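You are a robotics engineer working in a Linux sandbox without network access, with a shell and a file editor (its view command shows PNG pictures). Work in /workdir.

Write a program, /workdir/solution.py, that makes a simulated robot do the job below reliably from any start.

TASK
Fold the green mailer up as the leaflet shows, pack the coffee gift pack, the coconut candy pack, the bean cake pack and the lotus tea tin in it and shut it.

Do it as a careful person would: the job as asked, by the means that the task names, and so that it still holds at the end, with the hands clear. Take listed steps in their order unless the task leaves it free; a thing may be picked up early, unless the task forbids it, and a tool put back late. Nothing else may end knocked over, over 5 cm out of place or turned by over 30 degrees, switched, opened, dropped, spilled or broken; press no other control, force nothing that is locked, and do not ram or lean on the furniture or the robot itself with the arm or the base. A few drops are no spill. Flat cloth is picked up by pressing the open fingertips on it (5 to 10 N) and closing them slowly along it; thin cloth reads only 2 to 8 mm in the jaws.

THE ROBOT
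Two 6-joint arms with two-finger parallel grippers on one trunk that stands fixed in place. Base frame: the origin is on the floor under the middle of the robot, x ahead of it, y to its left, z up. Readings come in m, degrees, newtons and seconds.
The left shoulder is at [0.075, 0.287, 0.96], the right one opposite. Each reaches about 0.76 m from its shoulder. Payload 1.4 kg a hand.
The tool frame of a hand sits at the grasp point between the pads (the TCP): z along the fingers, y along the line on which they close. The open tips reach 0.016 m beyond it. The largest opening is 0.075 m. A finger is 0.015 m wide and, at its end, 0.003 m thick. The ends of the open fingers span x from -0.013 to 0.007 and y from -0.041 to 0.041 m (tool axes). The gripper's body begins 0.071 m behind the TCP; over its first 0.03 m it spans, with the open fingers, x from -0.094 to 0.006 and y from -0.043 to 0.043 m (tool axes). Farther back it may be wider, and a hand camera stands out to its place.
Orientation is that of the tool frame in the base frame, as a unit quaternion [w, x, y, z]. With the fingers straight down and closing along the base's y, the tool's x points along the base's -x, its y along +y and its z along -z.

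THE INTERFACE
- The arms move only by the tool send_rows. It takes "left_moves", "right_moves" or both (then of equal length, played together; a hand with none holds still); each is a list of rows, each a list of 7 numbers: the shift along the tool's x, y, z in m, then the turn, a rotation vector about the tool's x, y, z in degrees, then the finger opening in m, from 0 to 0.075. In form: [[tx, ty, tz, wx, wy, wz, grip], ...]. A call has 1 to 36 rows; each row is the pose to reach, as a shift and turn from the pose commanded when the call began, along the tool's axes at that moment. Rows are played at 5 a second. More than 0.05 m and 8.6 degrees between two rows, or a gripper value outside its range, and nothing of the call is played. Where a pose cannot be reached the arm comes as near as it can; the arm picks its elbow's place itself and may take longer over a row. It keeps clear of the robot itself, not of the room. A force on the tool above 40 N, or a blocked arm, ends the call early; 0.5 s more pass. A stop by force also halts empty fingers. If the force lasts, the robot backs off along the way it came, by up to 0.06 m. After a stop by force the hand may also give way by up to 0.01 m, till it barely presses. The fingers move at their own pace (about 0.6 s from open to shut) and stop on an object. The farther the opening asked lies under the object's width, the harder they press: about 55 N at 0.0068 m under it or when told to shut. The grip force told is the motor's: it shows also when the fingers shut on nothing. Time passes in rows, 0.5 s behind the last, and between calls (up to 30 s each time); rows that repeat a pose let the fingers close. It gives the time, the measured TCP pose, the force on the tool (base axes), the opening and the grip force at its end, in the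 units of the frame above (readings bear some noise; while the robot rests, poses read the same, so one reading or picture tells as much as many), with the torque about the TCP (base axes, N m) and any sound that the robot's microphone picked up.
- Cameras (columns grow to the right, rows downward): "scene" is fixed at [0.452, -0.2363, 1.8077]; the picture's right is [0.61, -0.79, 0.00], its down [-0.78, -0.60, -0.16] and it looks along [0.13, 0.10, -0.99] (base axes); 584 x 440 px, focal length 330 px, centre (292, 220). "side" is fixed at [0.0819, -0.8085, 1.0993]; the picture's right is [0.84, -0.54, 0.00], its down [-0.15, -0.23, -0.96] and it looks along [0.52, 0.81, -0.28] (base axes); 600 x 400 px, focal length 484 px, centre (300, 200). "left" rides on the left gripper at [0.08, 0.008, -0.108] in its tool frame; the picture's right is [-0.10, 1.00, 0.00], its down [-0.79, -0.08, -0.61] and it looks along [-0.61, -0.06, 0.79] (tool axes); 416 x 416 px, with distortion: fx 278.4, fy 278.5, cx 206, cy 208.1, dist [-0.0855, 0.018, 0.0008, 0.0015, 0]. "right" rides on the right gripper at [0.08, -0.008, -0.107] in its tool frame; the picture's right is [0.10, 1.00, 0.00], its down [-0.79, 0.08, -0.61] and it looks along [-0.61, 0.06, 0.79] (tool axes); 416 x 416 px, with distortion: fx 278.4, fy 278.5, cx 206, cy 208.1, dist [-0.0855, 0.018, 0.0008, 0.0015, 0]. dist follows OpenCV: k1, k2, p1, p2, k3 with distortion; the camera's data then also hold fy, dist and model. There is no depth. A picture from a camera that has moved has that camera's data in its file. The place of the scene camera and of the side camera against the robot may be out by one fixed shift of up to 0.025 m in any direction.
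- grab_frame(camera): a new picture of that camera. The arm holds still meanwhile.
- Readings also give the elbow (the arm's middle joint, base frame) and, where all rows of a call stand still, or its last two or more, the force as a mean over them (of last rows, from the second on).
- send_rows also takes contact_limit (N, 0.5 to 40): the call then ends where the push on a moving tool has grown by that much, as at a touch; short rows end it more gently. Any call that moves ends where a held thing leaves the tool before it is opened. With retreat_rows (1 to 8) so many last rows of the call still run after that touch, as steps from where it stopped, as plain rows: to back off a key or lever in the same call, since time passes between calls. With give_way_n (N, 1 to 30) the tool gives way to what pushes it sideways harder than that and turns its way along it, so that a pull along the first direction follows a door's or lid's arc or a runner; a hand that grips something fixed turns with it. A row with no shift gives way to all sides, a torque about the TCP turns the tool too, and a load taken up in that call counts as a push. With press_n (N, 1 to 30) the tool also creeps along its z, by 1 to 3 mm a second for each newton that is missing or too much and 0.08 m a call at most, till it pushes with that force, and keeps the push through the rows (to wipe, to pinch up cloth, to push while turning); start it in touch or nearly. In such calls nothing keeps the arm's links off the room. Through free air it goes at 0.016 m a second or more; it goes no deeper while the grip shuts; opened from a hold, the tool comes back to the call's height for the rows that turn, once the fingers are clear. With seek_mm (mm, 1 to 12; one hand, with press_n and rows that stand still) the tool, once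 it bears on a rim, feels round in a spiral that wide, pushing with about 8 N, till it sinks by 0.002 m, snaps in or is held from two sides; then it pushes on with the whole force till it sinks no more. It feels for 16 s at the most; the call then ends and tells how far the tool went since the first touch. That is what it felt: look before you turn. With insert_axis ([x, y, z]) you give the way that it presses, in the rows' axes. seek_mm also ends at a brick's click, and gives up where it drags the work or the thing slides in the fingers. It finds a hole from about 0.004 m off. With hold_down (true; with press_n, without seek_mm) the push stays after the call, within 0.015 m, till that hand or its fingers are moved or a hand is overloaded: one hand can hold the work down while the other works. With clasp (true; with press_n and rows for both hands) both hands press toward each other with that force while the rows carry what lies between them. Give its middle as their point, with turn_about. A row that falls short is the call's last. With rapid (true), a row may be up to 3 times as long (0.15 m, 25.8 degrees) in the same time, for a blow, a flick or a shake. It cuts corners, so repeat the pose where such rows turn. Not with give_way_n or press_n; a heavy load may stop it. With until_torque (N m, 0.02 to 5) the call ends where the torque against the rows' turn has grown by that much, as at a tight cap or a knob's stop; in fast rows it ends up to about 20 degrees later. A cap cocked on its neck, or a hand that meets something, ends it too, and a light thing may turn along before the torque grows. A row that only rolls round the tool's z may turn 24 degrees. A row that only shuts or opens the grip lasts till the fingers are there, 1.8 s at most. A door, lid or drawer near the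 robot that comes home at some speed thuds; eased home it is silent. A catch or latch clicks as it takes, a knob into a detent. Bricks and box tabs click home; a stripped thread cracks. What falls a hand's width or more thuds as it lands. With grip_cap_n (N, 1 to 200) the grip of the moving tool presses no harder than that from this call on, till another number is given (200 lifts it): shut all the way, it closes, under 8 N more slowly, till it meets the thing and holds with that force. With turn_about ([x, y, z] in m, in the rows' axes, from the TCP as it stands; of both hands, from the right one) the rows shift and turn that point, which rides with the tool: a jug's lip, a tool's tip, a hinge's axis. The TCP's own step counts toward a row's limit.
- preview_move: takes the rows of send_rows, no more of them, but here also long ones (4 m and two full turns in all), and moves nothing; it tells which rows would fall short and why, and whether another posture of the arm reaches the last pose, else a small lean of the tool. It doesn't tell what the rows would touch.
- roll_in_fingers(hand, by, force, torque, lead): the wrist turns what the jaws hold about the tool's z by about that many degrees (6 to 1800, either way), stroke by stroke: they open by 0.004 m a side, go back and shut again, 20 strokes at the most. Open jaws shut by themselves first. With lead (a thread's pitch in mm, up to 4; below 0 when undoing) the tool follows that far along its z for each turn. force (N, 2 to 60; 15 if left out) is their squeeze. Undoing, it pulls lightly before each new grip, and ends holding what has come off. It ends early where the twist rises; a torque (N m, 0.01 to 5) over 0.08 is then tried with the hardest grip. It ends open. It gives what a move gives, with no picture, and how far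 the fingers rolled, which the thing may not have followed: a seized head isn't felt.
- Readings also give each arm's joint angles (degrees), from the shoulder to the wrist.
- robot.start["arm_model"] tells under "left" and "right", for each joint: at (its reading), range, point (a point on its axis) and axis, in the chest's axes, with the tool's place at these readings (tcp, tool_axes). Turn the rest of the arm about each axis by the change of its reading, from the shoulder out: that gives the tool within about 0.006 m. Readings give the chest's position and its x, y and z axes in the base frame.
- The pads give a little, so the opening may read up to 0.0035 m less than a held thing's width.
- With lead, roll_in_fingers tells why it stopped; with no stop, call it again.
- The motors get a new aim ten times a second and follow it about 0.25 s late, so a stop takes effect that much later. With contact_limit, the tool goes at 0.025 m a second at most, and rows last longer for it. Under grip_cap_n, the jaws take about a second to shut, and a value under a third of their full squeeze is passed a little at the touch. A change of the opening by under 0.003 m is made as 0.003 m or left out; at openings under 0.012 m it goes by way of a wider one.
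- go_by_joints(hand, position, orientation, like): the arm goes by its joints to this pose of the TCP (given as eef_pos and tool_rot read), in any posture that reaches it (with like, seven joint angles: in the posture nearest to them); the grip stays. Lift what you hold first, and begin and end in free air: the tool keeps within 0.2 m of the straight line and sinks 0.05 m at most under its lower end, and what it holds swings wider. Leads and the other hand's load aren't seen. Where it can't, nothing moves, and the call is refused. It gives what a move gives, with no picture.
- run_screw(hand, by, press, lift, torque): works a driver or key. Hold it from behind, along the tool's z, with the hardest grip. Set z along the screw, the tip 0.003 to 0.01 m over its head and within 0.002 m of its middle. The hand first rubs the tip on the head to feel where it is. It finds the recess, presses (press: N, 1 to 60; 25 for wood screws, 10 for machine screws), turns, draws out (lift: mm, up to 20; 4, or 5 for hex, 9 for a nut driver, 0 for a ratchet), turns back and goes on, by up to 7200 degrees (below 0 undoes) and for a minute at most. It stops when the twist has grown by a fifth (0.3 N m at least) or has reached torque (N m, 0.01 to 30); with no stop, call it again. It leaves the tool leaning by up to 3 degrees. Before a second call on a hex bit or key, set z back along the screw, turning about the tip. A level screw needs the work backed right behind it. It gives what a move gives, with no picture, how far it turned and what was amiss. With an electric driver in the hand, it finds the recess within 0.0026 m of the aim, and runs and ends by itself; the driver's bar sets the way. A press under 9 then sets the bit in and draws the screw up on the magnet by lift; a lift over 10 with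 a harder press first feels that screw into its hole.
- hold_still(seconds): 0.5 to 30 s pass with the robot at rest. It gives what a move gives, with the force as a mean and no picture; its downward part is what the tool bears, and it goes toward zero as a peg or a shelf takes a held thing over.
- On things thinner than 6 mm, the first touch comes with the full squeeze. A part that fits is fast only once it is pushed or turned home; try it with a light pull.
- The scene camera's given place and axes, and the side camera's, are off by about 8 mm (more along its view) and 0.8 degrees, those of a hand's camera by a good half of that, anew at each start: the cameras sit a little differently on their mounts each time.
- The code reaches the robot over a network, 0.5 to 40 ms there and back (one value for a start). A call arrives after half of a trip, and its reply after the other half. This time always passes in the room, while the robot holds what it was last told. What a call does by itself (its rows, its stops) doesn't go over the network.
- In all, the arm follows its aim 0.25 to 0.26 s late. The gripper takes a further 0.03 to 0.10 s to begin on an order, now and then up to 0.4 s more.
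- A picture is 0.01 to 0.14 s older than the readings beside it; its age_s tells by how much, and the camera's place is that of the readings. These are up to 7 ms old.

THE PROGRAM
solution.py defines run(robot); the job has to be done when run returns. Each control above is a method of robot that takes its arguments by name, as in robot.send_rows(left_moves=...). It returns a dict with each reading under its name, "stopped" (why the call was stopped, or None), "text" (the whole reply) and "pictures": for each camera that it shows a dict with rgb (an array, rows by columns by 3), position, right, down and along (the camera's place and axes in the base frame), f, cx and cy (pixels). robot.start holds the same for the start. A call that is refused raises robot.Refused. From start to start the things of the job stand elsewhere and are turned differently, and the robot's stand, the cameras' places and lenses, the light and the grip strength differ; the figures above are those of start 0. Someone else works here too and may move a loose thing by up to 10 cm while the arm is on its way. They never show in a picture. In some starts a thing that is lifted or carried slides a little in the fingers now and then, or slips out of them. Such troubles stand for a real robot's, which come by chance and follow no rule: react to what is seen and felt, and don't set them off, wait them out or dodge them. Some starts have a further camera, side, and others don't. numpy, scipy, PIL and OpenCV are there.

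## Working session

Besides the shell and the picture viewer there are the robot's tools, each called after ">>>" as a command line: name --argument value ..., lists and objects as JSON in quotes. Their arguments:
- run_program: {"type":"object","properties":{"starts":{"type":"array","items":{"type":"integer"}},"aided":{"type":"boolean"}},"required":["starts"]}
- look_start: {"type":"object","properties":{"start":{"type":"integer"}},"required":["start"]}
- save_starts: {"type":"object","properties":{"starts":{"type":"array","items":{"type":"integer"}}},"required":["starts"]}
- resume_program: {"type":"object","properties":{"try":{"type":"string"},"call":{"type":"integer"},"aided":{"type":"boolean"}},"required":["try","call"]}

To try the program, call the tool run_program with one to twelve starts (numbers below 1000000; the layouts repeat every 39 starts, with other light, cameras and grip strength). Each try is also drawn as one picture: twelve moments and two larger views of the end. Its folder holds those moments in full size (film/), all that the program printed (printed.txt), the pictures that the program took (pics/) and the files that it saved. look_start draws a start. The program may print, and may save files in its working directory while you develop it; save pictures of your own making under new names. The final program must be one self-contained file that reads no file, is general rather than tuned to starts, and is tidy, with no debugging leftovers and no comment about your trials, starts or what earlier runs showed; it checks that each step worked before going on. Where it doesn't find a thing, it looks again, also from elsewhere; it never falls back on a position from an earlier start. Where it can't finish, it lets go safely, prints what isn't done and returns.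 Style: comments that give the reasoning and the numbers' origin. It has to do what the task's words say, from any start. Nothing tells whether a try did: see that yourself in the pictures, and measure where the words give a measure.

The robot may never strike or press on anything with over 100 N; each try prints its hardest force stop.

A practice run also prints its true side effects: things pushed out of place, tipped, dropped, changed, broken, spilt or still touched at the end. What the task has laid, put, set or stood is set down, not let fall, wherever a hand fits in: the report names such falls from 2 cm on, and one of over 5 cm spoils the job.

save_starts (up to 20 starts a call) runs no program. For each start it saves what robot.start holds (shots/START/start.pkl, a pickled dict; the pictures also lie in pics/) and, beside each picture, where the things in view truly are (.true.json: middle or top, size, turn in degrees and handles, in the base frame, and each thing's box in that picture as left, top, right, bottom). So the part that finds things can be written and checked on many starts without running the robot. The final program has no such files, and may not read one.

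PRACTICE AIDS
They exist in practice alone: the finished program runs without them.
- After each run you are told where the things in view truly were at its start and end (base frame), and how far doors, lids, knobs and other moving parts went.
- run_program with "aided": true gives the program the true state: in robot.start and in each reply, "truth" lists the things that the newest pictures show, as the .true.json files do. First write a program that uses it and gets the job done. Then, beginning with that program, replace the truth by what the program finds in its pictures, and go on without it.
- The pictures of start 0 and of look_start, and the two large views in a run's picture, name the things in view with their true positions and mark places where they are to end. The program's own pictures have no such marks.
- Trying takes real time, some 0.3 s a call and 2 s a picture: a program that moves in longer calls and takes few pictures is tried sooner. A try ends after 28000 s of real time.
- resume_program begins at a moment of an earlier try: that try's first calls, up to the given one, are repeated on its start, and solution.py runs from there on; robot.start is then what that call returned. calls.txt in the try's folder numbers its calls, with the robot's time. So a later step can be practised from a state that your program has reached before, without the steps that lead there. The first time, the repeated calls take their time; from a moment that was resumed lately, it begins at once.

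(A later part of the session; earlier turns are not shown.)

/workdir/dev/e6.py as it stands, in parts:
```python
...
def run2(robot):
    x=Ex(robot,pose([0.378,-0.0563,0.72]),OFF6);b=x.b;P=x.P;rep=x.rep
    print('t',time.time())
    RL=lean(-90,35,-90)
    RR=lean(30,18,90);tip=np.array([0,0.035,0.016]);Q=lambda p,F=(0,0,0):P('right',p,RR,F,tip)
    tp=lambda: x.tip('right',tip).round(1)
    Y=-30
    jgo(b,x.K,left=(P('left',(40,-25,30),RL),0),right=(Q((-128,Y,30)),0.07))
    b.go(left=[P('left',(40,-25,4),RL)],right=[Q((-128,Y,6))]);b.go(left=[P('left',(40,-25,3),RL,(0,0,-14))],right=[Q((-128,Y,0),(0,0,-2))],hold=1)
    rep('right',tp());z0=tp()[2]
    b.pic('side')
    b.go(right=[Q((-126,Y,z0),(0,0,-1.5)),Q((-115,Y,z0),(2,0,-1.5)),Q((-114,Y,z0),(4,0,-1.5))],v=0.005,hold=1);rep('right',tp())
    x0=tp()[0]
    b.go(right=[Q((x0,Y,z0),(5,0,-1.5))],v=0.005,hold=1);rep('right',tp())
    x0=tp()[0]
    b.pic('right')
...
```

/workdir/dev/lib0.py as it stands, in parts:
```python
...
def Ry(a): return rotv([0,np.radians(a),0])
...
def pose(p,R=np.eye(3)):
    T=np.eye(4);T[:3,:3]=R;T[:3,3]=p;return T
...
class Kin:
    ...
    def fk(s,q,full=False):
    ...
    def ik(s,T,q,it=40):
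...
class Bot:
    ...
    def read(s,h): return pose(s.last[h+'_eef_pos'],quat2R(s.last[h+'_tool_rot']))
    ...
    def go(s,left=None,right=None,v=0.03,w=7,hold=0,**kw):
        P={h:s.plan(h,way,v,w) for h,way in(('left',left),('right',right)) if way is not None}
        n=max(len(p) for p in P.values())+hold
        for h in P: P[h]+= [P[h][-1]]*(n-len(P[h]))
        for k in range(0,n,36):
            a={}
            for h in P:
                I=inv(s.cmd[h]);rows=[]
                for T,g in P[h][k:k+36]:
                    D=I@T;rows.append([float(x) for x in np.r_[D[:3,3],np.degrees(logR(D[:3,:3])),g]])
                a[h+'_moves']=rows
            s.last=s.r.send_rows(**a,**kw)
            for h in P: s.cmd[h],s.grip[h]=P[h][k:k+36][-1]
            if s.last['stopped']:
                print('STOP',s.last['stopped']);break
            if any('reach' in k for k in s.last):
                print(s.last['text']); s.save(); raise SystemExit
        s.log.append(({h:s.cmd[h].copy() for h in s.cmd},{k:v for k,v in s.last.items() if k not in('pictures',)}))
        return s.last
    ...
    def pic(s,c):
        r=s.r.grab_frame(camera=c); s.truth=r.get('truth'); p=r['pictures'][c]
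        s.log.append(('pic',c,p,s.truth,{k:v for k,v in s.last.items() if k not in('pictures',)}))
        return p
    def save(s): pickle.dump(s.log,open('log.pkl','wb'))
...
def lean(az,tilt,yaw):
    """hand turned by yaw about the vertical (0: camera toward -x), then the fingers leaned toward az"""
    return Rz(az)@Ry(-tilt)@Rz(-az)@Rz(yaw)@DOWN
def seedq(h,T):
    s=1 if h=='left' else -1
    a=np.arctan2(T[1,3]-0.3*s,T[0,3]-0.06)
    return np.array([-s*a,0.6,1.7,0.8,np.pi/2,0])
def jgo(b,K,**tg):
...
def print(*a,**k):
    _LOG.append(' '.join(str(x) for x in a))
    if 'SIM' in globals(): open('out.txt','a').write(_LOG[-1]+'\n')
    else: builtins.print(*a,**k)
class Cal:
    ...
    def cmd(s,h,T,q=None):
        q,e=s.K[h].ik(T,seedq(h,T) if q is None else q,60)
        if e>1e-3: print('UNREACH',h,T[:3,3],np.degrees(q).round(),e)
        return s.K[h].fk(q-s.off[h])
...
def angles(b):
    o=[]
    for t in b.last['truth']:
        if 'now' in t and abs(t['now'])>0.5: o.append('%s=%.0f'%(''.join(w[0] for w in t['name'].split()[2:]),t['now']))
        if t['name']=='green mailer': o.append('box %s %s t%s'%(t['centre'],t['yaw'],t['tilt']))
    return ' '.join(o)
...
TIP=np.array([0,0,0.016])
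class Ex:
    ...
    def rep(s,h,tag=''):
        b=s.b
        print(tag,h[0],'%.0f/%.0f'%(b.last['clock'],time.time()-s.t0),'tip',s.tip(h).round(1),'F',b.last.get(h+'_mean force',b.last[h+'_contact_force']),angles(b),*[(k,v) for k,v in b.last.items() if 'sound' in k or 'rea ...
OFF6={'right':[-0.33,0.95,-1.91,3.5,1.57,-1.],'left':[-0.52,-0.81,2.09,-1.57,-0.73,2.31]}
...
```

```bash
cd /workdir; python3 - <<'E'
import pickle,glob,re,numpy as np
v=[];n=0
for f in glob.glob('runs/015_*/col.pkl'):
    m,out=pickle.load(open(f,'rb'))
    for path,g,t in out:
        if 'other arm' in t:
            mm=re.findall(r'\(row (\d+): ([^;]*); short by ([\d.]+) m and ([\d.]+)',t)
            v+=[(int(a),float(c),float(d)) for a,b,c,d in mm]
            n+=1
            if n<7: print(len(path),[round(1e3*p[2]) for p in path[::4]],t[:420])
v=np.array(v);print(np.percentile(v,[0,5,25,50,75,95,100],axis=0))
E
```

```text
27 [76, 57, 39, 26, 9, -5, -20] left hand would fall short: row 34 (row 34: the arm would meet the other arm; short by 0.021 m and 0.0 degrees; no clear posture reaches the last pose from here; it does with the tool turned by [0.0, -15.0, 3.0] degrees about the base axes)
right hand would fall short: row 34 (row 34: the arm would meet the other arm; short by 0.021 m and 0.0 degrees; another posture of the arm reaches the last pose)
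27 [76, 61, 46, 30, 12, -2, -16] left hand would fall short: row 22 (row 22: the arm would meet the other arm; short by 0.004 m and 0.0 degrees; another posture of the arm reaches the last pose)
27 [78, 51, 24, 1, -24, -14, -23] left hand would fall short: row 25, 26 (row 25: the arm would meet the other arm; short by 0.012 m and 0.0 degrees; another posture of the arm reaches the last pose)
right hand would fall short: row 25, 26 (row 25: the arm would meet the other arm; short by 0.022 m and 0.0 degrees; no clear posture reaches the last pose from here; it does with the tool turned by [14.0, -26.0, 7.0] degrees about the base axes)
27 [77, 59, 41, 25, 9, -4, -22] left hand would fall short: row 33 (row 33: the arm would meet the other arm; short by 0.024 m and 0.0 degrees; another posture of the arm reaches the last pose)
right hand would fall short: row 33 (row 33: the arm would meet the other arm; short by 0.024 m and 0.0 degrees; no clear posture reaches the last pose from here; it does with the tool turned by [-5.0, 14.0, 3.0] degrees about the base axes)
27 [77, 59, 39, 21, 0, -15, -24] left hand would fall short: row 32, 33 (row 32: the arm would meet the other arm; short by 0.011 m and 0.0 degrees; no clear posture reaches the last pose from here; it does with the tool turned by [-15.0, 1.0, -1.0] degrees about the base axes)
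right hand would fall short: row 32 (row 32: the arm would meet the other arm; short by 0.008 m and 0.0 degrees; another posture of the arm reaches the last pose)
27 [77, 51, 28, 11, 0, -6, -11] left hand would fall short: row 24 (row 24: the arm would meet the other arm; short by 0.004 m and 0.0 degrees; another posture of the arm reaches the last pose)
[[7.000e+00 3.000e-03 0.000e+00]
 [1.600e+01 3.000e-03 0.000e+00]
 [2.500e+01 4.000e-03 0.000e+00]
 [3.000e+01 5.000e-03 0.000e+00]
 [3.200e+01 2.300e-02 0.000e+00]
 [3.400e+01 5.875e-02 0.000e+00]
 [3.400e+01 8.100e-02 1.100e+01]]
```

```bash
cd /workdir
cat >> dev/lib0.py <<'E'
def spheres(K,q):
    T,J,P=K.fk(q,True)
    loc=np.array([[0,0,0,12],[-20,0,-30,30],[-44,0,-70,50],[-44,0,-120,35],[-44,0,-166,35],[88,0,-122,20],[40,0,-125,12]])*1e-3
    S=[np.c_[loc[:,:3]@T[:3,:3].T+T[:3,3],loc[:,3]]]
    o=P[5]+T[:3,2]*((P[4]-P[5])@T[:3,2])
    S.append([[*(o+1.5*(P[4]-o)),0.035],[*P[3],0.04]]+[[*(P[3]+(P[2]-P[3])*t),0.035] for t in(.25,.5,.75,1)])
    return np.vstack(S)
def dist(K,ql,qr):
    A=spheres(K['left'],ql);B=spheres(K['right'],qr)
    return (np.linalg.norm(A[:,None,:3]-B[None,:,:3],axis=2)-A[:,None,3]-B[None,:,3]).min()
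E
cat > dev/t1.py <<'E'
exec(open('dev/lib0.py').read())
s=pickle.load(open('shots/6/start.pkl','rb'));K={h:Kin(s['arm_model'][h]) for h in('left','right')}
print(dist(K,np.radians([39.9,44.6,81.3,37.6,72.9,-20.2]),np.radians([34.7,19.2,113.4,38.7,92,-6.1])))
B=pose([0.378,-0.0563,0.72])
def Q(h,p,R,tip=TIP):
    T=B@pose(np.array(p)*1e-3-R@tip,R);q,e=K[h].ik(T,seedq(h,T),60);return q if e<1e-3 else None
for RLa in[(-90,35,-90),(-90,45,-90),(-90,35,90),(-90,35,0),(-90,40,180),(-120,35,-90),(-120,35,-120),(-120,35,-30)]:
  for RRa in[(30,18,90),(0,15,90),(60,30,90),(30,18,-90),(60,30,-90)]:
    tip=np.array([0,0.035*np.sign(RRa[2]),0.016])
    ql=Q('left',(40,-10,3),lean(*RLa));qr=[Q('right',p,lean(*RRa),tip) for p in((-114,-30,0),(-56,-30,40))]
    if ql is None or any(q is None for q in qr): continue
    print(RLa,RRa,[round(1e3*dist(K,ql,q)) for q in qr],np.degrees(ql).round(),np.degrees(qr[0]).round())
E
python3 dev/t1.py
```

```text
-0.004439912253242875
(-90, 35, -90) (30, 18, 90) [44, -5] [ 40.  54.  87.  15.  64. -45.] [ 51.  27. 135.   1.  96. -40.]
(-90, 35, -90) (0, 15, 90) [43, -24] [ 40.  54.  87.  15.  64. -45.] [ 53.  32. 126.  13. 102. -37.]
(-90, 35, -90) (60, 30, 90) [48, 2] [ 40.  54.  87.  15.  64. -45.] [ 42.  23. 148. -20.  81. -46.]
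(-90, 45, -90) (30, 18, 90) [46, -2] [ 37.  52.  96.   1.  56. -43.] [ 51.  27. 135.   1.  96. -40.]
(-90, 45, -90) (0, 15, 90) [43, -8] [ 37.  52.  96.   1.  56. -43.] [ 53.  32. 126.  13. 102. -37.]
(-90, 45, -90) (60, 30, 90) [53, 10] [ 37.  52.  96.   1.  56. -43.] [ 42.  23. 148. -20.  81. -46.]
(-90, 35, 0) (30, 18, 90) [21, 3] [33. 60. 79. 19. 61. 38.] [ 51.  27. 135.   1.  96. -40.]
(-90, 35, 0) (0, 15, 90) [11, -12] [33. 60. 79. 19. 61. 38.] [ 53.  32. 126.  13. 102. -37.]
(-90, 35, 0) (60, 30, 90) [45, 32] [33. 60. 79. 19. 61. 38.] [ 42.  23. 148. -20.  81. -46.]
(-120, 35, -90) (30, 18, 90) [72, 22] [ 37.  72.  48.  54.  55. -51.] [ 51.  27. 135.   1.  96. -40.]
(-120, 35, -90) (0, 15, 90) [68, 12] [ 37.  72.  48.  54.  55. -51.] [ 53.  32. 126.  13. 102. -37.]
(-120, 35, -90) (60, 30, 90) [74, 26] [ 37.  72.  48.  54.  55. -51.] [ 42.  23. 148. -20.  81. -46.]
(-120, 35, -120) (30, 18, 90) [51, 1] [ 38.  65.  62.  47.  55. -80.] [ 51.  27. 135.   1.  96. -40.]
(-120, 35, -120) (0, 15, 90) [50, -2] [ 38.  65.  62.  47.  55. -80.] [ 53.  32. 126.  13. 102. -37.]
(-120, 35, -120) (60, 30, 90) [54, 7] [ 38.  65.  62.  47.  55. -80.] [ 42.  23. 148. -20.  81. -46.]
(-120, 35, -30) (30, 18, 90) [80, 47] [34. 88. 21. 68. 55.  4.] [ 51.  27. 135.   1.  96. -40.]
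(-120, 35, -30) (0, 15, 90) [61, 20] [34. 88. 21. 68. 55.  4.] [ 53.  32. 126.  13. 102. -37.]
(-120, 35, -30) (60, 30, 90) [101, 65] [34. 88. 21. 68. 55.  4.] [ 42.  23. 148. -20.  81. -46.]
```

```bash
cd /workdir; python3 - <<'E'
s=open('dev/e6.py').read()
s=s.replace("RL=lean(-90,35,-90)","RL=lean(-115,35,-50)").replace("RR=lean(30,18,90)","RR=lean(45,24,90)").replace("(40,-25,","(42,-20,")
s=s.replace("jgo(b,x.K,left=(P('left',(42,-20,30),RL),0),right=(Q((-128,Y,30)),0.07))","jgo(b,x.K,right=(Q((-128,Y-60,60)),0.07));jgo(b,x.K,left=(P('left',(42,-20,30),RL),0));b.go(right=[Q((-128,Y,30))])")
open('dev/e6.py','w').write(s)
E
cat dev/lib0.py dev/e6.py > solution.py
```

```text
(no output)
```

>>> run_program --starts '[6]' --aided true

```text
start 6: the program ran to its end; ended at 53 s after 31 calls; force stops 0; side effects: gift box is still touched; picture: runs/016_start6/film.png
truly, at the start (base frame, m): green mailer middle [0.378, -0.056, 0.721], turned -90.0 degrees; coffee gift pack middle [0.311, 0.261, 0.731], turned -79.0 degrees; green mailer inside top [0.382, -0.056, 0.723], turned -90.0 degrees; coconut candy pack middle [0.326, -0.363, 0.729], turned -97.0 degrees; bean cake pack middle [0.433, 0.291, 0.729], turned -81.0 degrees; lotus tea tin middle [0.473, -0.378, 0.73], turned 17.0 degrees; green mailer right outer wall middle [0.378, -0.189, 0.721], turned to -0.0 degrees (shut 90.0, open 0.0); green mailer left front ear middle [0.293, 0.068, 0.721], turned to -0.0 degrees (shut 90.0, open 0.0); green mailer right wall top middle [0.378, -0.221, 0.721], turned to 0.0 degrees (shut 90.0, open 0.0); green mailer left outer wall middle [0.378, 0.076, 0.721], turned to -0.0 degrees (shut 90.0, open 0.0); green mailer right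 front ear middle [0.294, -0.181, 0.721], turned to -0.0 degrees (shut 90.0, open 0.0); green mailer left wall top middle [0.378, 0.109, 0.721], turned to 0.0 degrees (shut 90.0, open 0.0); green mailer right inner wall middle [0.378, -0.253, 0.721], turned to 0.0 degrees (shut 90.0, open 0.0); green mailer left inner wall middle [0.377, 0.14, 0.721], turned to 0.0 degrees (shut 90.0, open 0.0); green mailer right back ear middle [0.462, -0.181, 0.721], turned to 0.0 degrees (shut 90.0, open 0.0); green mailer front wall middle [0.293, -0.056, 0.721], turned to 0.0 degrees (shut 90.0, open 0.0)
truly, at the end (base frame, m): green mailer middle [0.378, -0.056, 0.721], turned -90.0 degrees; coffee gift pack middle [0.311, 0.261, 0.731], turned -79.0 degrees; green mailer inside top [0.382, -0.056, 0.723], turned -90.0 degrees; coconut candy pack middle [0.326, -0.363, 0.729], turned -97.0 degrees; bean cake pack middle [0.433, 0.291, 0.729], turned -81.0 degrees; lotus tea tin middle [0.473, -0.378, 0.73], turned 17.0 degrees; green mailer back wall middle [0.464, -0.056, 0.721], turned to 0.0 degrees (shut 90.0, open 0.0); green mailer front wall middle [0.293, -0.056, 0.722], turned to 0.8 degrees (shut 90.0, open 0.0); green mailer right front ear middle [0.294, -0.181, 0.722], turned to 0.0 degrees (shut 90.0, open 0.0); green mailer right back ear middle [0.462, -0.181, 0.721], turned to 0.0 degrees (shut 90.0, open 0.0); green mailer lid middle [0.547, -0.056, 0.721], turned to -0.0 degrees (shut 90.0, open 0.0); green mailer right outer wall middle [0.378, -0.189, 0.721], turned to 0.0 degrees (shut 90.0, open 0.0); green mailer left back ear middle [0.462, 0.069, 0.721], turned to 0.0 degrees (shut 90.0, open 0.0); green mailer left outer wall middle [0.378, 0.076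, 0.721], turned to 0.0 degrees (shut 90.0, open 0.0); green mailer right wall top middle [0.378, -0.221, 0.721], turned to -0.0 degrees (shut 90.0, open 0.0); green mailer right lid wing middle [0.548, -0.169, 0.721], turned to 0.0 degrees (shut 90.0, open 0.0)
truly, parts that move: green mailer right outer wall turns from 90 (shut) to 0 (open) degrees: -0 at the start, -0 to -0 on the way, 0 at the end; green mailer left front ear turns from 90 (shut) to 0 (open) degrees: -0 at the start, -0 to -0 on the way, -0 at the end; green mailer right wall top turns from 90 (shut) to 0 (open) degrees: 0 at the start, 0 to 0 on the way, -0 at the end; green mailer left outer wall turns from 90 (shut) to 0 (open) degrees: -0 at the start, -0 to -0 on the way, 0 at the end; green mailer right front ear turns from 90 (shut) to 0 (open) degrees: -0 at the start, -0 to -0 on the way, 0 at the end; green mailer left wall top turns from 90 (shut) to 0 (open) degrees: 0 at the start, 0 to 0 on the way, 0 at the end; green mailer right inner wall turns from 90 (shut) to 0 (open) degrees: 0 at the start, 0 to 0 on the way, 0 at the end; green mailer left inner wall turns from 90 (shut) to 0 (open) degrees: 0 at the start, 0 to 0 on the way, 0 at the end
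```

```bash
cd /workdir; for d in $(ls -d runs/* | tail -1); do echo $d; cat $d/out.txt; done
```

```text
runs/016_start6
t 1798289878.4393926
[-129.3  -28.3    5.2] r 12/11 tip [-95.8 -29.8  15.3] F [-1.9, -2.1, 11.9] box [0.378, -0.056, 0.721] -90.0 t0
[-113.4  -30.2    6.2] r 15/17 tip [-80.  -31.8  16.5] F [-3.7, 0.0, 1.0] box [0.378, -0.056, 0.721] -90.0 t0
[-112.8  -30.3    6.1] r 16/19 tip [-79.4 -31.9  16.3] F [-5.8, -1.1, 4.8] box [0.378, -0.056, 0.721] -90.0 t0
((1, 2), array([-112.9,  -30.2,    6.7])) r 17/21 tip [-79.4 -31.8  16.7] F [-3.0, -0.4, -1.1] box [0.378, -0.056, 0.721] -90.0 t0
((3, 4), array([-112.8,  -30.2,    6.8])) r 18/23 tip [-79.3 -31.8  16.9] F [-4.4, -0.4, -1.5] box [0.378, -0.056, 0.721] -90.0 t0
((6, 8), array([-112.9,  -30.1,   10.3])) r 19/24 tip [-79.4 -31.7  20.3] F [-3.2, 0.6, -2.3] box [0.378, -0.056, 0.721] -90.0 t0 fw=4
((11, 14), array([-90.5, -19.7,  27.7])) r 20/25 tip [-57.9 -22.   40.3] F [-0.2, 0.4, 0.5] box [0.378, -0.056, 0.721] -90.0 t0 fw=1
((17, 20, 25), array([-83. , -20.4,  37.7])) r 22/28 tip [-50.5 -22.8  50.6] F [0.1, -0.5, -0.4] box [0.378, -0.056, 0.721] -90.0 t0 fw=1
((30, 35, 40), array([-78.1, -23.5,  49.8])) r 23/29 tip [-45.5 -25.6  62.5] F [-0.3, 0.8, -0.8] box [0.378, -0.056, 0.721] -90.0 t0 fw=1
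((50, 60), array([-70.1, -26.1,  59.7])) r 24/31 tip [-37.3 -28.   71.6] F [-0.2, 0.5, -0.8] box [0.378, -0.056, 0.721] -90.0 t0 fw=1
('push', 75, array([-54.6, -26.9,  43.9])) r 26/34 tip [-21.7 -28.7  55.7] F [-0.61, -0.32, 0.2] box [0.378, -0.056, 0.721] -90.0 t0 fw=1
  back r 28/37 tip [-75.8 -32.3  46.5] F [0.6, -0.4, 0.0] box [0.378, -0.056, 0.721] -90.0 t0 fw=1
('push', 90, array([-43.5, -24.9,  44.6])) r 30/39 tip [-10.7 -26.7  56.6] F [-0.57, -0.32, 0.34] box [0.378, -0.056, 0.721] -90.0 t0 fw=1
  back r 31/41 tip [-76.9 -31.1  45.9] F [-0.3, -0.5, -0.4] box [0.378, -0.056, 0.721] -90.0 t0 fw=1
  4s r 36/47 tip [-76.9 -31.   46. ] F [0.22, 0.05, -0.2] box [0.378, -0.056, 0.721] -90.0 t0 fw=1
('push', 105, array([-32.1, -25.1,  44.3])) r 38/51 tip [  0.7 -27.   56.3] F [-0.81, -0.44, 0.66] box [0.378, -0.056, 0.721] -90.0 t0 fw=1
  back r 40/53 tip [-77.3 -32.3  47.3] F [1.2, -0.2, 0.2] box [0.378, -0.056, 0.721] -90.0 t0 fw=1
('push', 120, array([-21.1, -27.1,  45.1])) r 42/57 tip [ 11.8 -29.1  57.1] F [-0.24, 0.03, -0.28] box [0.378, -0.056, 0.721] -90.0 t0 fw=1
  back r 44/60 tip [-75.6 -32.4  47.5] F [0.9, 0.9, -0.8] box [0.378, -0.056, 0.721] -90.0 t0 fw=1
  4s r 48/66 tip [-76.  -32.1  47.4] F [0.32, 0.23, -0.3] box [0.378, -0.056, 0.721] -90.0 t0 fw=1
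('push', 135, array([-15.6, -25.8,  37.7])) r 51/70 tip [ 17.3 -27.6  49.4] F [-2.57, -0.97, 1.7] box [0.378, -0.056, 0.721] -90.0 t0 fw=1
  back r 53/73 tip [-75.8 -33.7  45.8] F [-0.8, -0.7, -0.4] box [0.378, -0.056, 0.721] -90.0 t0 fw=1
t 1798289952.7683818
```

```bash
cd /workdir; cat >> dev/lib0.py <<'E'
def ang(b,n):
    for t in b.last['truth']:
        if t['name']=='green mailer '+n: return t['now']
    return np.nan
E
cat > dev/e6.py <<'E'
SIM=1
def run2(robot):
    x=Ex(robot,pose([0.378,-0.0563,0.72]),OFF6);b=x.b;P=x.P;rep=x.rep
    RL=lean(-115,35,-50)
    tip=np.array([0,0.035,0.016]);Q=lambda p,F=(0,0,0):P('right',p,RR,F,tip)
    L=lambda F:P('left',(42,-20,3),RL,F)
    tp=lambda: x.tip('right',tip).round(1)
    Y=-30;RR=lean(90,17,90)
    jgo(b,x.K,right=(Q((-128,Y-60,60)),0.07));jgo(b,x.K,left=(P('left',(42,-20,30),RL),0));b.go(right=[Q((-128,Y,30))])
    b.go(left=[P('left',(42,-20,4),RL)]);b.go(left=[L((0,0,-14))])
    b.pic('side')
    for tx,N in((-3,5),(3,8),(-3,8),(12,8),(0,12)):
        RR=Ry(-tx)@lean(90,12,90)
        b.go(right=[Q((-128,Y,30)),Q((-126,Y,9)),Q((-126,Y,2),(0,0,-1))],hold=1)
        rep('right',('trial',tx,N,tp()));z0=tp()[2]
        b.go(right=[Q((-124,Y,z0),(0,0,-1.5)),Q((-115,Y,z0),(2,0,-1.5)),Q((-114,Y,z0),(4,0,-1.5))],v=0.006,hold=1);x0=tp()[0]
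        b.go(right=[Q((x0,Y,z0),(N,0,-1.5))],left=[L((-N/2,0,-14))],v=0.005,hold=1);rep('right',tp());x0=tp()[0]
        def arc(a,f,r=57.6):
            c,s=np.cos(np.radians(a)),np.sin(np.radians(a))
            return Q((x0+r-r*c,Y,z0+r*s),(f*c+2*s,0,2*c-f*s))
        for aa in ((1,3),(5,7),(10,13),(17,21),(26,31),(36,41)):
            b.go(right=[arc(a,N) for a in aa],v=0.006);rep('right',(aa,tp()))
            if aa[0]>1 and ang(b,'front wall')<aa[0]*0.4: break
        else: break
        b.go(left=[L((0,0,-14))],right=[Q((-100,Y,40))])
    else: return
    b.pic('right')
    p=tp();b.go(left=[L((0,0,-14))],right=[Q(p),Q(p+[-15,0,3]),Q((-128,Y,40)),Q((-128,Y,10))],v=0.012);rep('right','released')
    b.last=robot.hold_still(seconds=3);rep('right','  3s')
    back=lambda: b.go(right=[Q((-115,Y,z))],v=0.02,hold=1)
    for a in (60,90,105,120,135):
        z=min(40,50*np.sin(np.radians(ang(b,'front wall'))))
        z1=42 if a<130 else 33
        xx=-56.5-1.3-(z1-4)/np.tan(np.radians(a))
        b.go(right=[Q((-115,Y,z)),Q((-95,Y,z)),Q((xx,Y,z1),(2,0,0))],v=0.012,hold=2);rep('right',('push',a,tp()))
        z=40;back();rep('right','  back')
        if a in(90,120):
            b.last=robot.hold_still(seconds=4);rep('right','  4s')
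    b.pic('side');b.pic('right')
    b.save()
E
cat dev/lib0.py dev/e6.py > solution.py
```

```text
(no output)
```

>>> run_program --starts '[6]' --aided true

```text
start 6: the program ran to its end; ended at 17 s after 9 calls; force stops 0; side effects: gift box is still touched; picture: runs/017_start6/film.png
truly, at the start (base frame, m): green mailer middle [0.378, -0.056, 0.721], turned -90.0 degrees; coffee gift pack middle [0.311, 0.261, 0.731], turned -79.0 degrees; green mailer inside top [0.382, -0.056, 0.723], turned -90.0 degrees; coconut candy pack middle [0.326, -0.363, 0.729], turned -97.0 degrees; bean cake pack middle [0.433, 0.291, 0.729], turned -81.0 degrees; lotus tea tin middle [0.473, -0.378, 0.73], turned 17.0 degrees; green mailer right outer wall middle [0.378, -0.189, 0.721], turned to -0.0 degrees (shut 90.0, open 0.0); green mailer left front ear middle [0.293, 0.068, 0.721], turned to -0.0 degrees (shut 90.0, open 0.0); green mailer right wall top middle [0.378, -0.221, 0.721], turned to 0.0 degrees (shut 90.0, open 0.0); green mailer left outer wall middle [0.378, 0.076, 0.721], turned to -0.0 degrees (shut 90.0, open 0.0); green mailer right front ear middle [0.294, -0.181, 0.721], turned to -0.0 degrees (shut 90.0, open 0.0); green mailer left wall top middle [0.378, 0.109, 0.721], turned to 0.0 degrees (shut 90.0, open 0.0); green mailer right inner wall middle [0.378, -0.253, 0.721], turned to 0.0 degrees (shut 90.0, open 0.0); green mailer left inner wall middle [0.377, 0.14, 0.721], turned to 0.0 degrees (shut 90.0, open 0.0); green mailer right back ear middle [0.462, -0.181, 0.721], turned to 0.0 degrees (shut 90.0, open 0.0); green mailer front wall middle [0.293, -0.056, 0.721], turned to 0.0 degrees (shut 90.0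, open 0.0)
truly, at the end (base frame, m): green mailer middle [0.378, -0.056, 0.721], turned -90.0 degrees; coffee gift pack middle [0.311, 0.261, 0.731], turned -79.0 degrees; green mailer inside top [0.382, -0.056, 0.723], turned -90.0 degrees; coconut candy pack middle [0.326, -0.363, 0.729], turned -97.0 degrees; bean cake pack middle [0.433, 0.291, 0.729], turned -81.0 degrees; lotus tea tin middle [0.473, -0.378, 0.73], turned 17.0 degrees; green mailer back wall middle [0.463, -0.056, 0.721], turned to 0.0 degrees (shut 90.0, open 0.0); green mailer front wall middle [0.293, -0.056, 0.722], turned to 0.0 degrees (shut 90.0, open 0.0); green mailer right outer wall middle [0.378, -0.189, 0.721], turned to 0.0 degrees (shut 90.0, open 0.0); green mailer right front ear middle [0.294, -0.181, 0.722], turned to 0.0 degrees (shut 90.0, open 0.0); green mailer right back ear middle [0.462, -0.181, 0.721], turned to 0.0 degrees (shut 90.0, open 0.0); green mailer lid middle [0.547, -0.056, 0.721], turned to -0.0 degrees (shut 90.0, open 0.0); green mailer left back ear middle [0.462, 0.069, 0.721], turned to 0.0 degrees (shut 90.0, open 0.0); green mailer right wall top middle [0.378, -0.221, 0.722], turned to -0.0 degrees (shut 90.0, open 0.0); green mailer left outer wall middle [0.378, 0.076, 0.721], turned to 0.0 degrees (shut 90.0, open 0.0); green mailer right lid wing middle [0.548, -0.169, 0.721], turned to 0.0 degrees (shut 90.0, open 0.0)
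truly, parts that move: green mailer right outer wall turns from 90 (shut) to 0 (open) degrees: -0 at the start, -0 to -0 on the way, 0 at the end; green mailer left front ear turns from 90 (shut) to 0 (open) degrees: -0 at the start, -0 to -0 on the way, 0 at the end; green mailer right wall top turns from 90 (shut) to 0 (open) degrees: 0 at the start, 0 to 0 on the way, -0 at the end; green mailer left outer wall turns from 90 (shut) to 0 (open) degrees: -0 at the start, -0 to -0 on the way, 0 at the end; green mailer right front ear turns from 90 (shut) to 0 (open) degrees: -0 at the start, -0 to -0 on the way, 0 at the end; green mailer left wall top turns from 90 (shut) to 0 (open) degrees: 0 at the start, 0 to 0 on the way, 0 at the end; green mailer right inner wall turns from 90 (shut) to 0 (open) degrees: 0 at the start, 0 to 0 on the way, 0 at the end; green mailer left inner wall turns from 90 (shut) to 0 (open) degrees: 0 at the start, 0 to 0 on the way, 0 at the end
```

```bash
cd /workdir; for d in $(ls -d runs/* | tail -1); do echo $d; sed 's/box \[0.378, -0.056, 0.721\] -90.0 t0//; s/tip \[[^]]*\]//; s/array//' $d/out.txt; done
```

```text
runs/017_start6
('trial', -3, 5, ([-127.4,  -30.8,   10.4])) r 12/13  F [-2.1, -1.2, 6.1] 
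clock: 16.9
left_eef_pos: [0.4194, -0.0706, 0.7354]
left_tool_rot: [-0.001, 0.428, 0.856, -0.291]
left_contact_force: [2.7, -1.3, 13.0]
left_moment: [-0.03, 0.14, 0.0]
left_finger_gap: 0.0
left_gripper_force: 41.5
left_joint angles: [36.7, 79.5, 0.0, 35.7, 58.1, 56.8, -14.3]
left_elbow: [0.284, 0.133, 1.0081]
right_eef_pos: [0.356, -0.0727, 0.7531]
right_tool_rot: [-0.134, 0.701, -0.697, -0.067]
right_contact_force: [-1.8, 0.1, 0.4]
right_moment: [0.01, -0.09, 0.02]
right_finger_gap: 0.0699
right_gripper_force: 0.1
right_joint angles: [38.5, 33.7, 0.0, 116.9, 14.9, 80.6, -50.7]
right_elbow: [0.19, -0.1959, 1.1799]
right hand out of reach, approached as far as the arm can: row 8 (row 8: the arm would meet the other arm; short by 0.005 m and 0.0 degrees)
left joints allow a turn about the tool's z of: [0.0, -140.0]
right joints allow a turn about the tool's z of: [0.0, -60.0]
chest position: [-0.0001, 0.0001, 0.9601]
chest axes: [[1.0, 0.0, 0.0002], [0.0, 1.0, 0.0], [-0.0002, 0.0, 1.0]]
```

```bash
cd /workdir; python3 - <<'E'
s=open('dev/e6.py').read()
s=s.replace("for tx,N in((-3,5),(3,8),(-3,8),(12,8),(0,12)):","for tx,N in((8,6),(8,9),(16,9),(30,9),(10,13)):").replace("Ry(-tx)@lean(90,12,90)","Ry(-tx)@lean(90,16,90)")
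s=s.replace("Y=-30;","Y=-40;").replace("(42,-20,","(45,-20,").replace("RL=lean(-115,35,-50)","RL=lean(-115,38,-40)")
open('dev/e6.py','w').write(s)
s=open('dev/lib0.py').read()
s=s.replace("print(s.last['text']); s.save(); raise SystemExit","print('SHORT',[v for k,v in s.last.items() if 'reach' in k]); s.cmd={h:s.read(h) if any('reach' in k and h in k for k in s.last) else s.cmd[h] for h in s.cmd};break")
open('dev/lib0.py','w').write(s)
E
cat dev/lib0.py dev/e6.py > solution.py
```

```text
(no output)
```

>>> run_program --starts '[6]' --aided true

```text
start 6: the program ran to its end; ended at 72 s after 41 calls; force stops 1, the hardest at 40 N; side effects: gift box is still touched; picture: runs/018_start6/film.png
truly, at the start (base frame, m): green mailer middle [0.378, -0.056, 0.721], turned -90.0 degrees; coffee gift pack middle [0.311, 0.261, 0.731], turned -79.0 degrees; green mailer inside top [0.382, -0.056, 0.723], turned -90.0 degrees; coconut candy pack middle [0.326, -0.363, 0.729], turned -97.0 degrees; bean cake pack middle [0.433, 0.291, 0.729], turned -81.0 degrees; lotus tea tin middle [0.473, -0.378, 0.73], turned 17.0 degrees; green mailer right outer wall middle [0.378, -0.189, 0.721], turned to -0.0 degrees (shut 90.0, open 0.0); green mailer left front ear middle [0.293, 0.068, 0.721], turned to -0.0 degrees (shut 90.0, open 0.0); green mailer right wall top middle [0.378, -0.221, 0.721], turned to 0.0 degrees (shut 90.0, open 0.0); green mailer left outer wall middle [0.378, 0.076, 0.721], turned to -0.0 degrees (shut 90.0, open 0.0); green mailer right front ear middle [0.294, -0.181, 0.721], turned to -0.0 degrees (shut 90.0, open 0.0); green mailer left wall top middle [0.378, 0.109, 0.721], turned to 0.0 degrees (shut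 90.0, open 0.0); green mailer right inner wall middle [0.378, -0.253, 0.721], turned to 0.0 degrees (shut 90.0, open 0.0); green mailer left inner wall middle [0.377, 0.14, 0.721], turned to 0.0 degrees (shut 90.0, open 0.0); green mailer right back ear middle [0.462, -0.181, 0.721], turned to 0.0 degrees (shut 90.0, open 0.0); green mailer front wall middle [0.293, -0.056, 0.721], turned to 0.0 degrees (shut 90.0, open 0.0)
truly, at the end (base frame, m): green mailer middle [0.408, -0.059, 0.721], turned -89.0 degrees; coffee gift pack middle [0.311, 0.261, 0.731], turned -79.0 degrees; green mailer inside top [0.412, -0.059, 0.723], turned -89.0 degrees; coconut candy pack middle [0.326, -0.363, 0.729], turned -97.0 degrees; bean cake pack middle [0.433, 0.291, 0.729], turned -81.0 degrees; lotus tea tin middle [0.473, -0.378, 0.73], turned 17.0 degrees; green mailer front wall middle [0.323, -0.061, 0.722], turned to 0.1 degrees (shut 90.0, open 0.0); green mailer back wall middle [0.494, -0.057, 0.721], turned to -0.0 degrees (shut 90.0, open 0.0); green mailer right front ear middle [0.327, -0.186, 0.722], turned to 0.1 degrees (shut 90.0, open 0.0); green mailer right outer wall middle [0.411, -0.191, 0.721], turned to 0.0 degrees (shut 90.0, open 0.0); green mailer right back ear middle [0.495, -0.182, 0.722], turned to 0.0 degrees (shut 90.0, open 0.0); green mailer left outer wall middle [0.405, 0.074, 0.721], turned to -0.0 degrees (shut 90.0, open 0.0); green mailer left back ear middle [0.489, 0.068, 0.722], turned to 0.0 degrees (shut 90.0, open 0.0); green mailer right wall top middle [0.412, -0.224, 0.722], turned to -0.0 degrees (shut 90.0, open 0.0); green mailer lid middle [0.578, -0.055, 0.721], turned to 0.0 degrees (shut 90.0, open 0.0); green mailer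 left front ear middle [0.321, 0.064, 0.722], turned to 0.1 degrees (shut 90.0, open 0.0)
truly, parts that move: green mailer right outer wall turns from 90 (shut) to 0 (open) degrees: -0 at the start, -0 to 0.2 on the way, 0 at the end; green mailer left front ear turns from 90 (shut) to 0 (open) degrees: -0 at the start, -0 to 0.1 on the way, 0.1 at the end; green mailer right wall top turns from 90 (shut) to 0 (open) degrees: 0 at the start, 0 to 0 on the way, -0 at the end; green mailer left outer wall turns from 90 (shut) to 0 (open) degrees: -0 at the start, -0 to 0.1 on the way, -0 at the end; green mailer right front ear turns from 90 (shut) to 0 (open) degrees: -0 at the start, -0 to 0.1 on the way, 0.1 at the end; green mailer left wall top turns from 90 (shut) to 0 (open) degrees: 0 at the start, 0 to 0 on the way, 0 at the end; green mailer right inner wall turns from 90 (shut) to 0 (open) degrees: 0 at the start, 0 to 0 on the way, -0 at the end; green mailer left inner wall turns from 90 (shut) to 0 (open) degrees: 0 at the start, 0 to 0 on the way, 0 at the end
```

```bash
cd /workdir; for d in $(ls -d runs/* | tail -1); do echo $d; sed 's/box \[0.378, -0.056, 0.721\] -90.0 t0//; s/tip \[[^]]*\]//; s/array//' $d/out.txt; done
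```

```text
runs/018_start6
('trial', 8, 6, ([-126.7,  -39. ,    4.8])) r 11/12  F [-0.5, -2.0, 5.8] 
[-112.   -41.8    5.2] r 15/19  F [-5.3, 0.1, 1.9] 
((1, 3), ([-111.4,  -41.8,    6.4])) r 16/21  F [-6.3, -0.5, -0.7]  fw=1
((5, 7), ([-111.3,  -42. ,    9. ])) r 17/23  F [-6.4, -0.5, -1.5]  fw=3
((10, 13), ([-111. ,  -42.1,   13.3])) r 18/25  F [-5.6, -0.8, -2.3] box [0.378, -0.056, 0.722] -90.0 t0 fw=6
((17, 21), ([-64.1, -25. ,  38.4])) r 19/26  F [0.8, 0.8, 1.1] 
('trial', 8, 9, ([-126.5,  -41.1,    4.8])) r 22/30  F [0.4, -0.2, 4.8] 
[-110.2  -42.6    5.6] r 27/38  F [-8.5, 0.0, 1.9] 
((1, 3), ([-109.7,  -42.7,    7.4])) r 28/40  F [-9.0, -0.6, -1.3]  fw=1
((5, 7), ([-109.2,  -42.8,    8.3])) r 29/41  F [-9.1, -0.8, -1.8]  fw=2
((10, 13), ([-108.8,  -43.3,   13.2])) r 30/42  F [-8.2, -0.6, -2.2] box [0.379, -0.056, 0.722] -90.0 t0 fw=7
((17, 21), ([-108. ,  -43.9,   18.4])) r 31/45  F [-8.3, 0.4, -1.9] box [0.379, -0.057, 0.723] -89.0 t1 bw=1 fw=9
((26, 31), ([-47.4, -25.1,  49.4])) r 32/47  F [-0.5, 1.0, -1.3] box [0.38, -0.057, 0.721] -89.0 t0
STOP stopped in row 5 (right hand): the force on the tool passed its limit at 40 N (the readings are from after the stop); the commanded pose is now the measured one
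('trial', 16, 9, ([-126.7,  -39.3,    5.7])) r 35/52  F [-0.8, 0.2, 0.9] box [0.379, -0.057, 0.721] -89.0 t0
[-27.3 -19.2  36.5] r 41/60  F [0.2, -0.9, 0.1] box [0.374, -0.058, 0.721] -89.0 t0
SHORT ['row 13 (row 13: the arm would meet the other arm; short by 0.005 m and 0.0 degrees)']
((1, 3), ([ 15.1, -22.6,  43. ])) r 44/65  F [-7.6, -1.9, 3.6] box [0.385, -0.054, 0.721] -89.0 t0 ('right hand out of reach, approached as far as the arm can', 'row 13 (row 13: the arm would meet the other arm; short by 0.005 m and 0.0 degrees)')
SHORT ['row 1 (row 1: the arm would meet the other arm; short by 0.006 m and 1.0 degrees)']
((5, 7), ([ 15.2, -22.7,  42.9])) r 45/66  F [-7.4, -1.2, 4.1] box [0.385, -0.054, 0.721] -89.0 t0 ('right hand out of reach, approached as far as the arm can', 'row 1 (row 1: the arm would meet the other arm; short by 0.006 m and 1.0 degrees)')
('trial', 30, 9, ([-92.8, -27.4,   8. ])) r 48/71  F [-4.6, -1.8, 14.7] box [0.394, -0.054, 0.722] -89.0 t0
[  7.5 -21.4  43.4] r 54/80  F [-0.5, -1.2, -0.5] box [0.39, -0.055, 0.721] -89.0 t0
SHORT ['row 12 (row 12: the arm would meet the other arm; short by 0.006 m and 0.0 degrees)']
((1, 3), ([ 48.6, -22.4,  50.2])) r 57/86  F [-5.9, 0.0, 1.6] box [0.398, -0.053, 0.721] -89.0 t0 ('right hand out of reach, approached as far as the arm can', 'row 12 (row 12: the arm would meet the other arm; short by 0.006 m and 0.0 degrees)')
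SHORT ['row 1 (row 1: the arm would meet the other arm; short by 0.004 m and 0.0 degrees)']
((5, 7), ([ 49.1, -22.4,  50.4])) r 58/87  F [-6.6, 0.0, 2.9] box [0.398, -0.053, 0.721] -89.0 t0 ('right hand out of reach, approached as far as the arm can', 'row 1 (row 1: the arm would meet the other arm; short by 0.004 m and 0.0 degrees)')
('trial', 10, 13, ([-104.6,  -35.1,    5.5])) r 61/93  F [-0.6, -0.9, 4.2] box [0.402, -0.055, 0.721] -89.0 t0
SHORT ['row 21 (row 21: the arm would meet the other arm; short by 0.004 m and 1.0 degrees)']
[ -3.7 -24.7  33.7] r 68/104  F [-6.1, -1.6, 1.7] box [0.401, -0.056, 0.721] -89.0 t0 ('right hand out of reach, approached as far as the arm can', 'row 21 (row 21: the arm would meet the other arm; short by 0.004 m and 1.0 degrees)')
SHORT ['row 1 (row 1: the arm would meet the other arm; short by 0.006 m and 1.0 degrees)']
((1, 3), ([ -3.6, -24.7,  33.7])) r 69/106  F [-7.9, -1.2, 2.1] box [0.401, -0.056, 0.721] -89.0 t0 ('right hand out of reach, approached as far as the arm can', 'row 1 (row 1: the arm would meet the other arm; short by 0.006 m and 1.0 degrees)')
SHORT ['row 1 (row 1: the arm would meet the other arm; short by 0.005 m and 0.0 degrees)']
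((5, 7), ([ -3.6, -24.7,  33.7])) r 70/107  F [-5.9, -0.9, 0.8] box [0.401, -0.056, 0.721] -89.0 t0 ('right hand out of reach, approached as far as the arm can', 'row 1 (row 1: the arm would meet the other arm; short by 0.005 m and 0.0 degrees)')
```

```bash
cd /workdir
cat >> dev/lib0.py <<'E'
def rp(x,h,tag,tip=TIP):
    b=x.b;a=angles(b).replace('box [0.378, -0.056, 0.721] -90.0 t0','').replace('box [0.378, -0.056, 0.722] -90.0 t0','')
    print(tag,'%.0fs'%b.last['clock'],x.tip(h,tip).round(1),'F',np.round(b.last.get(h+'_mean force',b.last[h+'_contact_force']),1),a,*[v for k,v in b.last.items() if 'sound' in k or 'hear' in k])
E
cat > dev/e8.py <<'E'
SIM=1
def run2(robot):
    x=Ex(robot,pose([0.378,-0.0563,0.72]),OFF6);b=x.b;P=x.P
    RL=lean(-80,30,-20)
    tip=np.array([0,-0.035,0.016]);Q=lambda p,F=(0,0,0):P('right',p,RR,F,tip)
    L=lambda F:P('left',(-75,40,3),RL,F)
    tp=lambda: x.tip('right',tip).round(1);rep=lambda t:rp(x,'right',t,tip)
    X=-80;RR=lean(90,12,0)
    jgo(b,x.K,right=(Q((X,-163,40)),0.07));jgo(b,x.K,left=(P('left',(-75,40,30),RL),0))
    b.go(left=[P('left',(-75,40,4),RL)]);b.go(left=[L((0,0,-12))])
    b.pic('side')
    for N in(3,5):
        b.go(right=[Q((X,-163,30)),Q((X,-163,9)),Q((X,-163,1),(0,0,-1))],hold=1,v=0.015)
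        rep(('trial',N));z0=tp()[2]
        b.go(right=[Q((X,-161,z0),(0,0,-1.5)),Q((X,-152,z0),(0,2,-1.5)),Q((X,-151,z0),(0,4,-1.5))],v=0.006,hold=1);rep('edge');y0=tp()[1]
        def arc(a,f,r=50.8):
            c,s=np.cos(np.radians(a)),np.sin(np.radians(a))
            return Q((X,y0+r-r*c,z0+r*s),(0,f*c+1*s,1*c-f*s))
        for aa in ((0,2,5,8),(12,16,20),(25,30,35),(40,45,50)):
            b.go(right=[arc(a,N) for a in aa],v=0.01);rep(aa)
            if ang(b,'right front ear')<aa[-1]*0.3: break
        else: break
        p=tp();b.go(right=[Q(p+[0,0,15]),Q((X,-163,40))]);rep('failed')
    else: return
    b.pic('right')
    p=tp();b.go(right=[Q(p),Q(p+[0,-12,5]),Q((X,-163,45)),Q((X,-163,10))],v=0.012);rep('released')
    b.last=robot.hold_still(seconds=3);rep('  3s')
    back=lambda: b.go(right=[Q((X,-155,z))],v=0.02,hold=1)
    z=10
    for a in (60,90,105,120,135):
        z1=36 if a<130 else 30
        yy=-100-1.3-(z1-4)/np.tan(np.radians(a))
        b.go(right=[Q((X,-155,z)),Q((X,-138,z)),Q((X,yy,z1),(0,0.7,0))],v=0.012,hold=2);rep(('push',a))
        z=30;back();rep('  back')
        if a in(90,120):
            b.last=robot.hold_still(seconds=4);rep('  4s')
    b.pic('side');b.pic('right')
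    b.save()
E
cat dev/lib0.py dev/e8.py > solution.py
```

```text
(no output)
```

>>> run_program --starts '[6]' --aided true

```text
start 6: the program ran to its end; ended at 51 s after 28 calls; force stops 0; side effects: gift box front is still touched; picture: runs/019_start6/film.png
truly, at the start (base frame, m): green mailer middle [0.378, -0.056, 0.721], turned -90.0 degrees; coffee gift pack middle [0.311, 0.261, 0.731], turned -79.0 degrees; green mailer inside top [0.382, -0.056, 0.723], turned -90.0 degrees; coconut candy pack middle [0.326, -0.363, 0.729], turned -97.0 degrees; bean cake pack middle [0.433, 0.291, 0.729], turned -81.0 degrees; lotus tea tin middle [0.473, -0.378, 0.73], turned 17.0 degrees; green mailer right outer wall middle [0.378, -0.189, 0.721], turned to -0.0 degrees (shut 90.0, open 0.0); green mailer left front ear middle [0.293, 0.068, 0.721], turned to -0.0 degrees (shut 90.0, open 0.0); green mailer right wall top middle [0.378, -0.221, 0.721], turned to 0.0 degrees (shut 90.0, open 0.0); green mailer left outer wall middle [0.378, 0.076, 0.721], turned to -0.0 degrees (shut 90.0, open 0.0); green mailer right front ear middle [0.294, -0.181, 0.721], turned to -0.0 degrees (shut 90.0, open 0.0); green mailer left wall top middle [0.378, 0.109, 0.721], turned to 0.0 degrees (shut 90.0, open 0.0); green mailer right inner wall middle [0.378, -0.253, 0.721], turned to 0.0 degrees (shut 90.0, open 0.0); green mailer left inner wall middle [0.377, 0.14, 0.721], turned to 0.0 degrees (shut 90.0, open 0.0); green mailer right back ear middle [0.462, -0.181, 0.721], turned to 0.0 degrees (shut 90.0, open 0.0); green mailer front wall middle [0.293, -0.056, 0.721], turned to 0.0 degrees (shut 90.0, open 0.0)
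truly, at the end (base frame, m): green mailer middle [0.378, -0.056, 0.721], turned -90.0 degrees; coffee gift pack middle [0.311, 0.261, 0.731], turned -79.0 degrees; green mailer inside top [0.382, -0.056, 0.723], turned -90.0 degrees; coconut candy pack middle [0.326, -0.363, 0.729], turned -97.0 degrees; bean cake pack middle [0.433, 0.291, 0.729], turned -81.0 degrees; lotus tea tin middle [0.473, -0.378, 0.73], turned 17.0 degrees; green mailer right front ear middle [0.294, -0.179, 0.731], turned to 21.3 degrees (shut 90.0, open 0.0); green mailer front wall middle [0.293, -0.056, 0.721], turned to 0.0 degrees (shut 90.0, open 0.0); green mailer left front ear middle [0.293, 0.069, 0.721], turned to 0.0 degrees (shut 90.0, open 0.0); green mailer right outer wall middle [0.378, -0.189, 0.722], turned to 0.0 degrees (shut 90.0, open 0.0); green mailer right wall top middle [0.378, -0.221, 0.722], turned to -0.0 degrees (shut 90.0, open 0.0); green mailer left outer wall middle [0.378, 0.076, 0.722], turned to 0.0 degrees (shut 90.0, open 0.0); green mailer right inner wall middle [0.378, -0.253, 0.722], turned to -0.0 degrees (shut 90.0, open 0.0); green mailer left wall top middle [0.378, 0.109, 0.722], turned to -0.0 degrees (shut 90.0, open 0.0); green mailer left inner wall middle [0.378, 0.141, 0.722], turned to -0.0 degrees (shut 90.0, open 0.0); green mailer back wall middle [0.463, -0.056, 0.722], turned to -0.0 degrees (shut 90.0, open 0.0)
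truly, parts that move: green mailer right outer wall turns from 90 (shut) to 0 (open) degrees: -0 at the start, -0 to -0 on the way, 0 at the end; green mailer left front ear turns from 90 (shut) to 0 (open) degrees: -0 at the start, -0 to -0 on the way, 0 at the end; green mailer right wall top turns from 90 (shut) to 0 (open) degrees: 0 at the start, 0 to 0 on the way, -0 at the end; green mailer left outer wall turns from 90 (shut) to 0 (open) degrees: -0 at the start, -0 to -0 on the way, 0 at the end; green mailer right front ear turns from 90 (shut) to 0 (open) degrees: -0 at the start, -0 to 49.4 on the way, 21.3 at the end; green mailer left wall top turns from 90 (shut) to 0 (open) degrees: 0 at the start, 0 to 0 on the way, -0 at the end; green mailer right inner wall turns from 90 (shut) to 0 (open) degrees: 0 at the start, 0 to 0 on the way, -0 at the end; green mailer left inner wall turns from 90 (shut) to 0 (open) degrees: 0 at the start, 0 to 0 on the way, -0 at the end
```

```bash
cd /workdir; for d in $(ls -d runs/* | tail -1); do echo $d; cat $d/out.txt; done
```

```text
runs/019_start6
('trial', 3) 9s [ -79.  -162.7    1.9] F [1.2 0.7 3.9] 
edge 11s [ -79.9 -151.2    2.5] F [ 0.2 -4.6  0.4] 
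(0, 2, 5, 8) 12s [ -79.9 -151.1    7.2] F [ 0.4 -3.  -1.4]  rfe=4
(12, 16, 20) 13s [ -79.8 -149.9   16.6] F [-0.2 -3.5 -1.3]  rfe=14
(25, 30, 35) 14s [ -79.9 -145.6   27.5] F [-0.2 -4.3  0.8]  rfe=27
(40, 45, 50) 16s [ -79.9 -138.8   37.9] F [-0.1 -4.2  1.5]  rfe=41
released 18s [ -79.9 -162.5   10.7] F [1.2 0.  0.5]  rfe=16
  3s 22s [ -79.9 -163.2   10.9] F [-0.2  0.2  0.2]  rfe=16
('push', 60) 24s [ -82.7 -132.6   34.7] F [ 0.3 -2.5  1. ]  rfe=49
  back 25s [ -81.  -155.2   30.9] F [ 0.3 -0.2  0.8]  rfe=21
('push', 90) 28s [-78.4 -97.1  36.8] F [-1.  -0.1  0.3]  rfe=21
  back 29s [ -81.9 -155.1   29.6] F [ 1.1  0.5 -0.5]  rfe=21
  4s 33s [ -82.1 -155.    29.5] F [ 0.4  0.3 -0.3]  rfe=21
('push', 105) 36s [-78.6 -88.9  36.6] F [-0.2 -0.3  0.6]  rfe=21
  back 38s [ -82.2 -155.3   29.3] F [ 0.7  0.8 -0.1]  rfe=21
('push', 120) 40s [-78.9 -79.6  38.3] F [ 0.1  0.2 -0.1]  rfe=21
  back 42s [ -82.1 -154.6   29.2] F [-1.1  0.4 -1.2]  rfe=21
  4s 46s [ -82.1 -154.7   29.2] F [ 0.3  0.2 -0.1]  rfe=21
('push', 135) 49s [-79.6 -71.7  32.1] F [-0.3 -0.3  0.4]  rfe=21
  back 51s [ -79.9 -154.2   28.2] F [-0.4  0.1  0.4]  rfe=21
```

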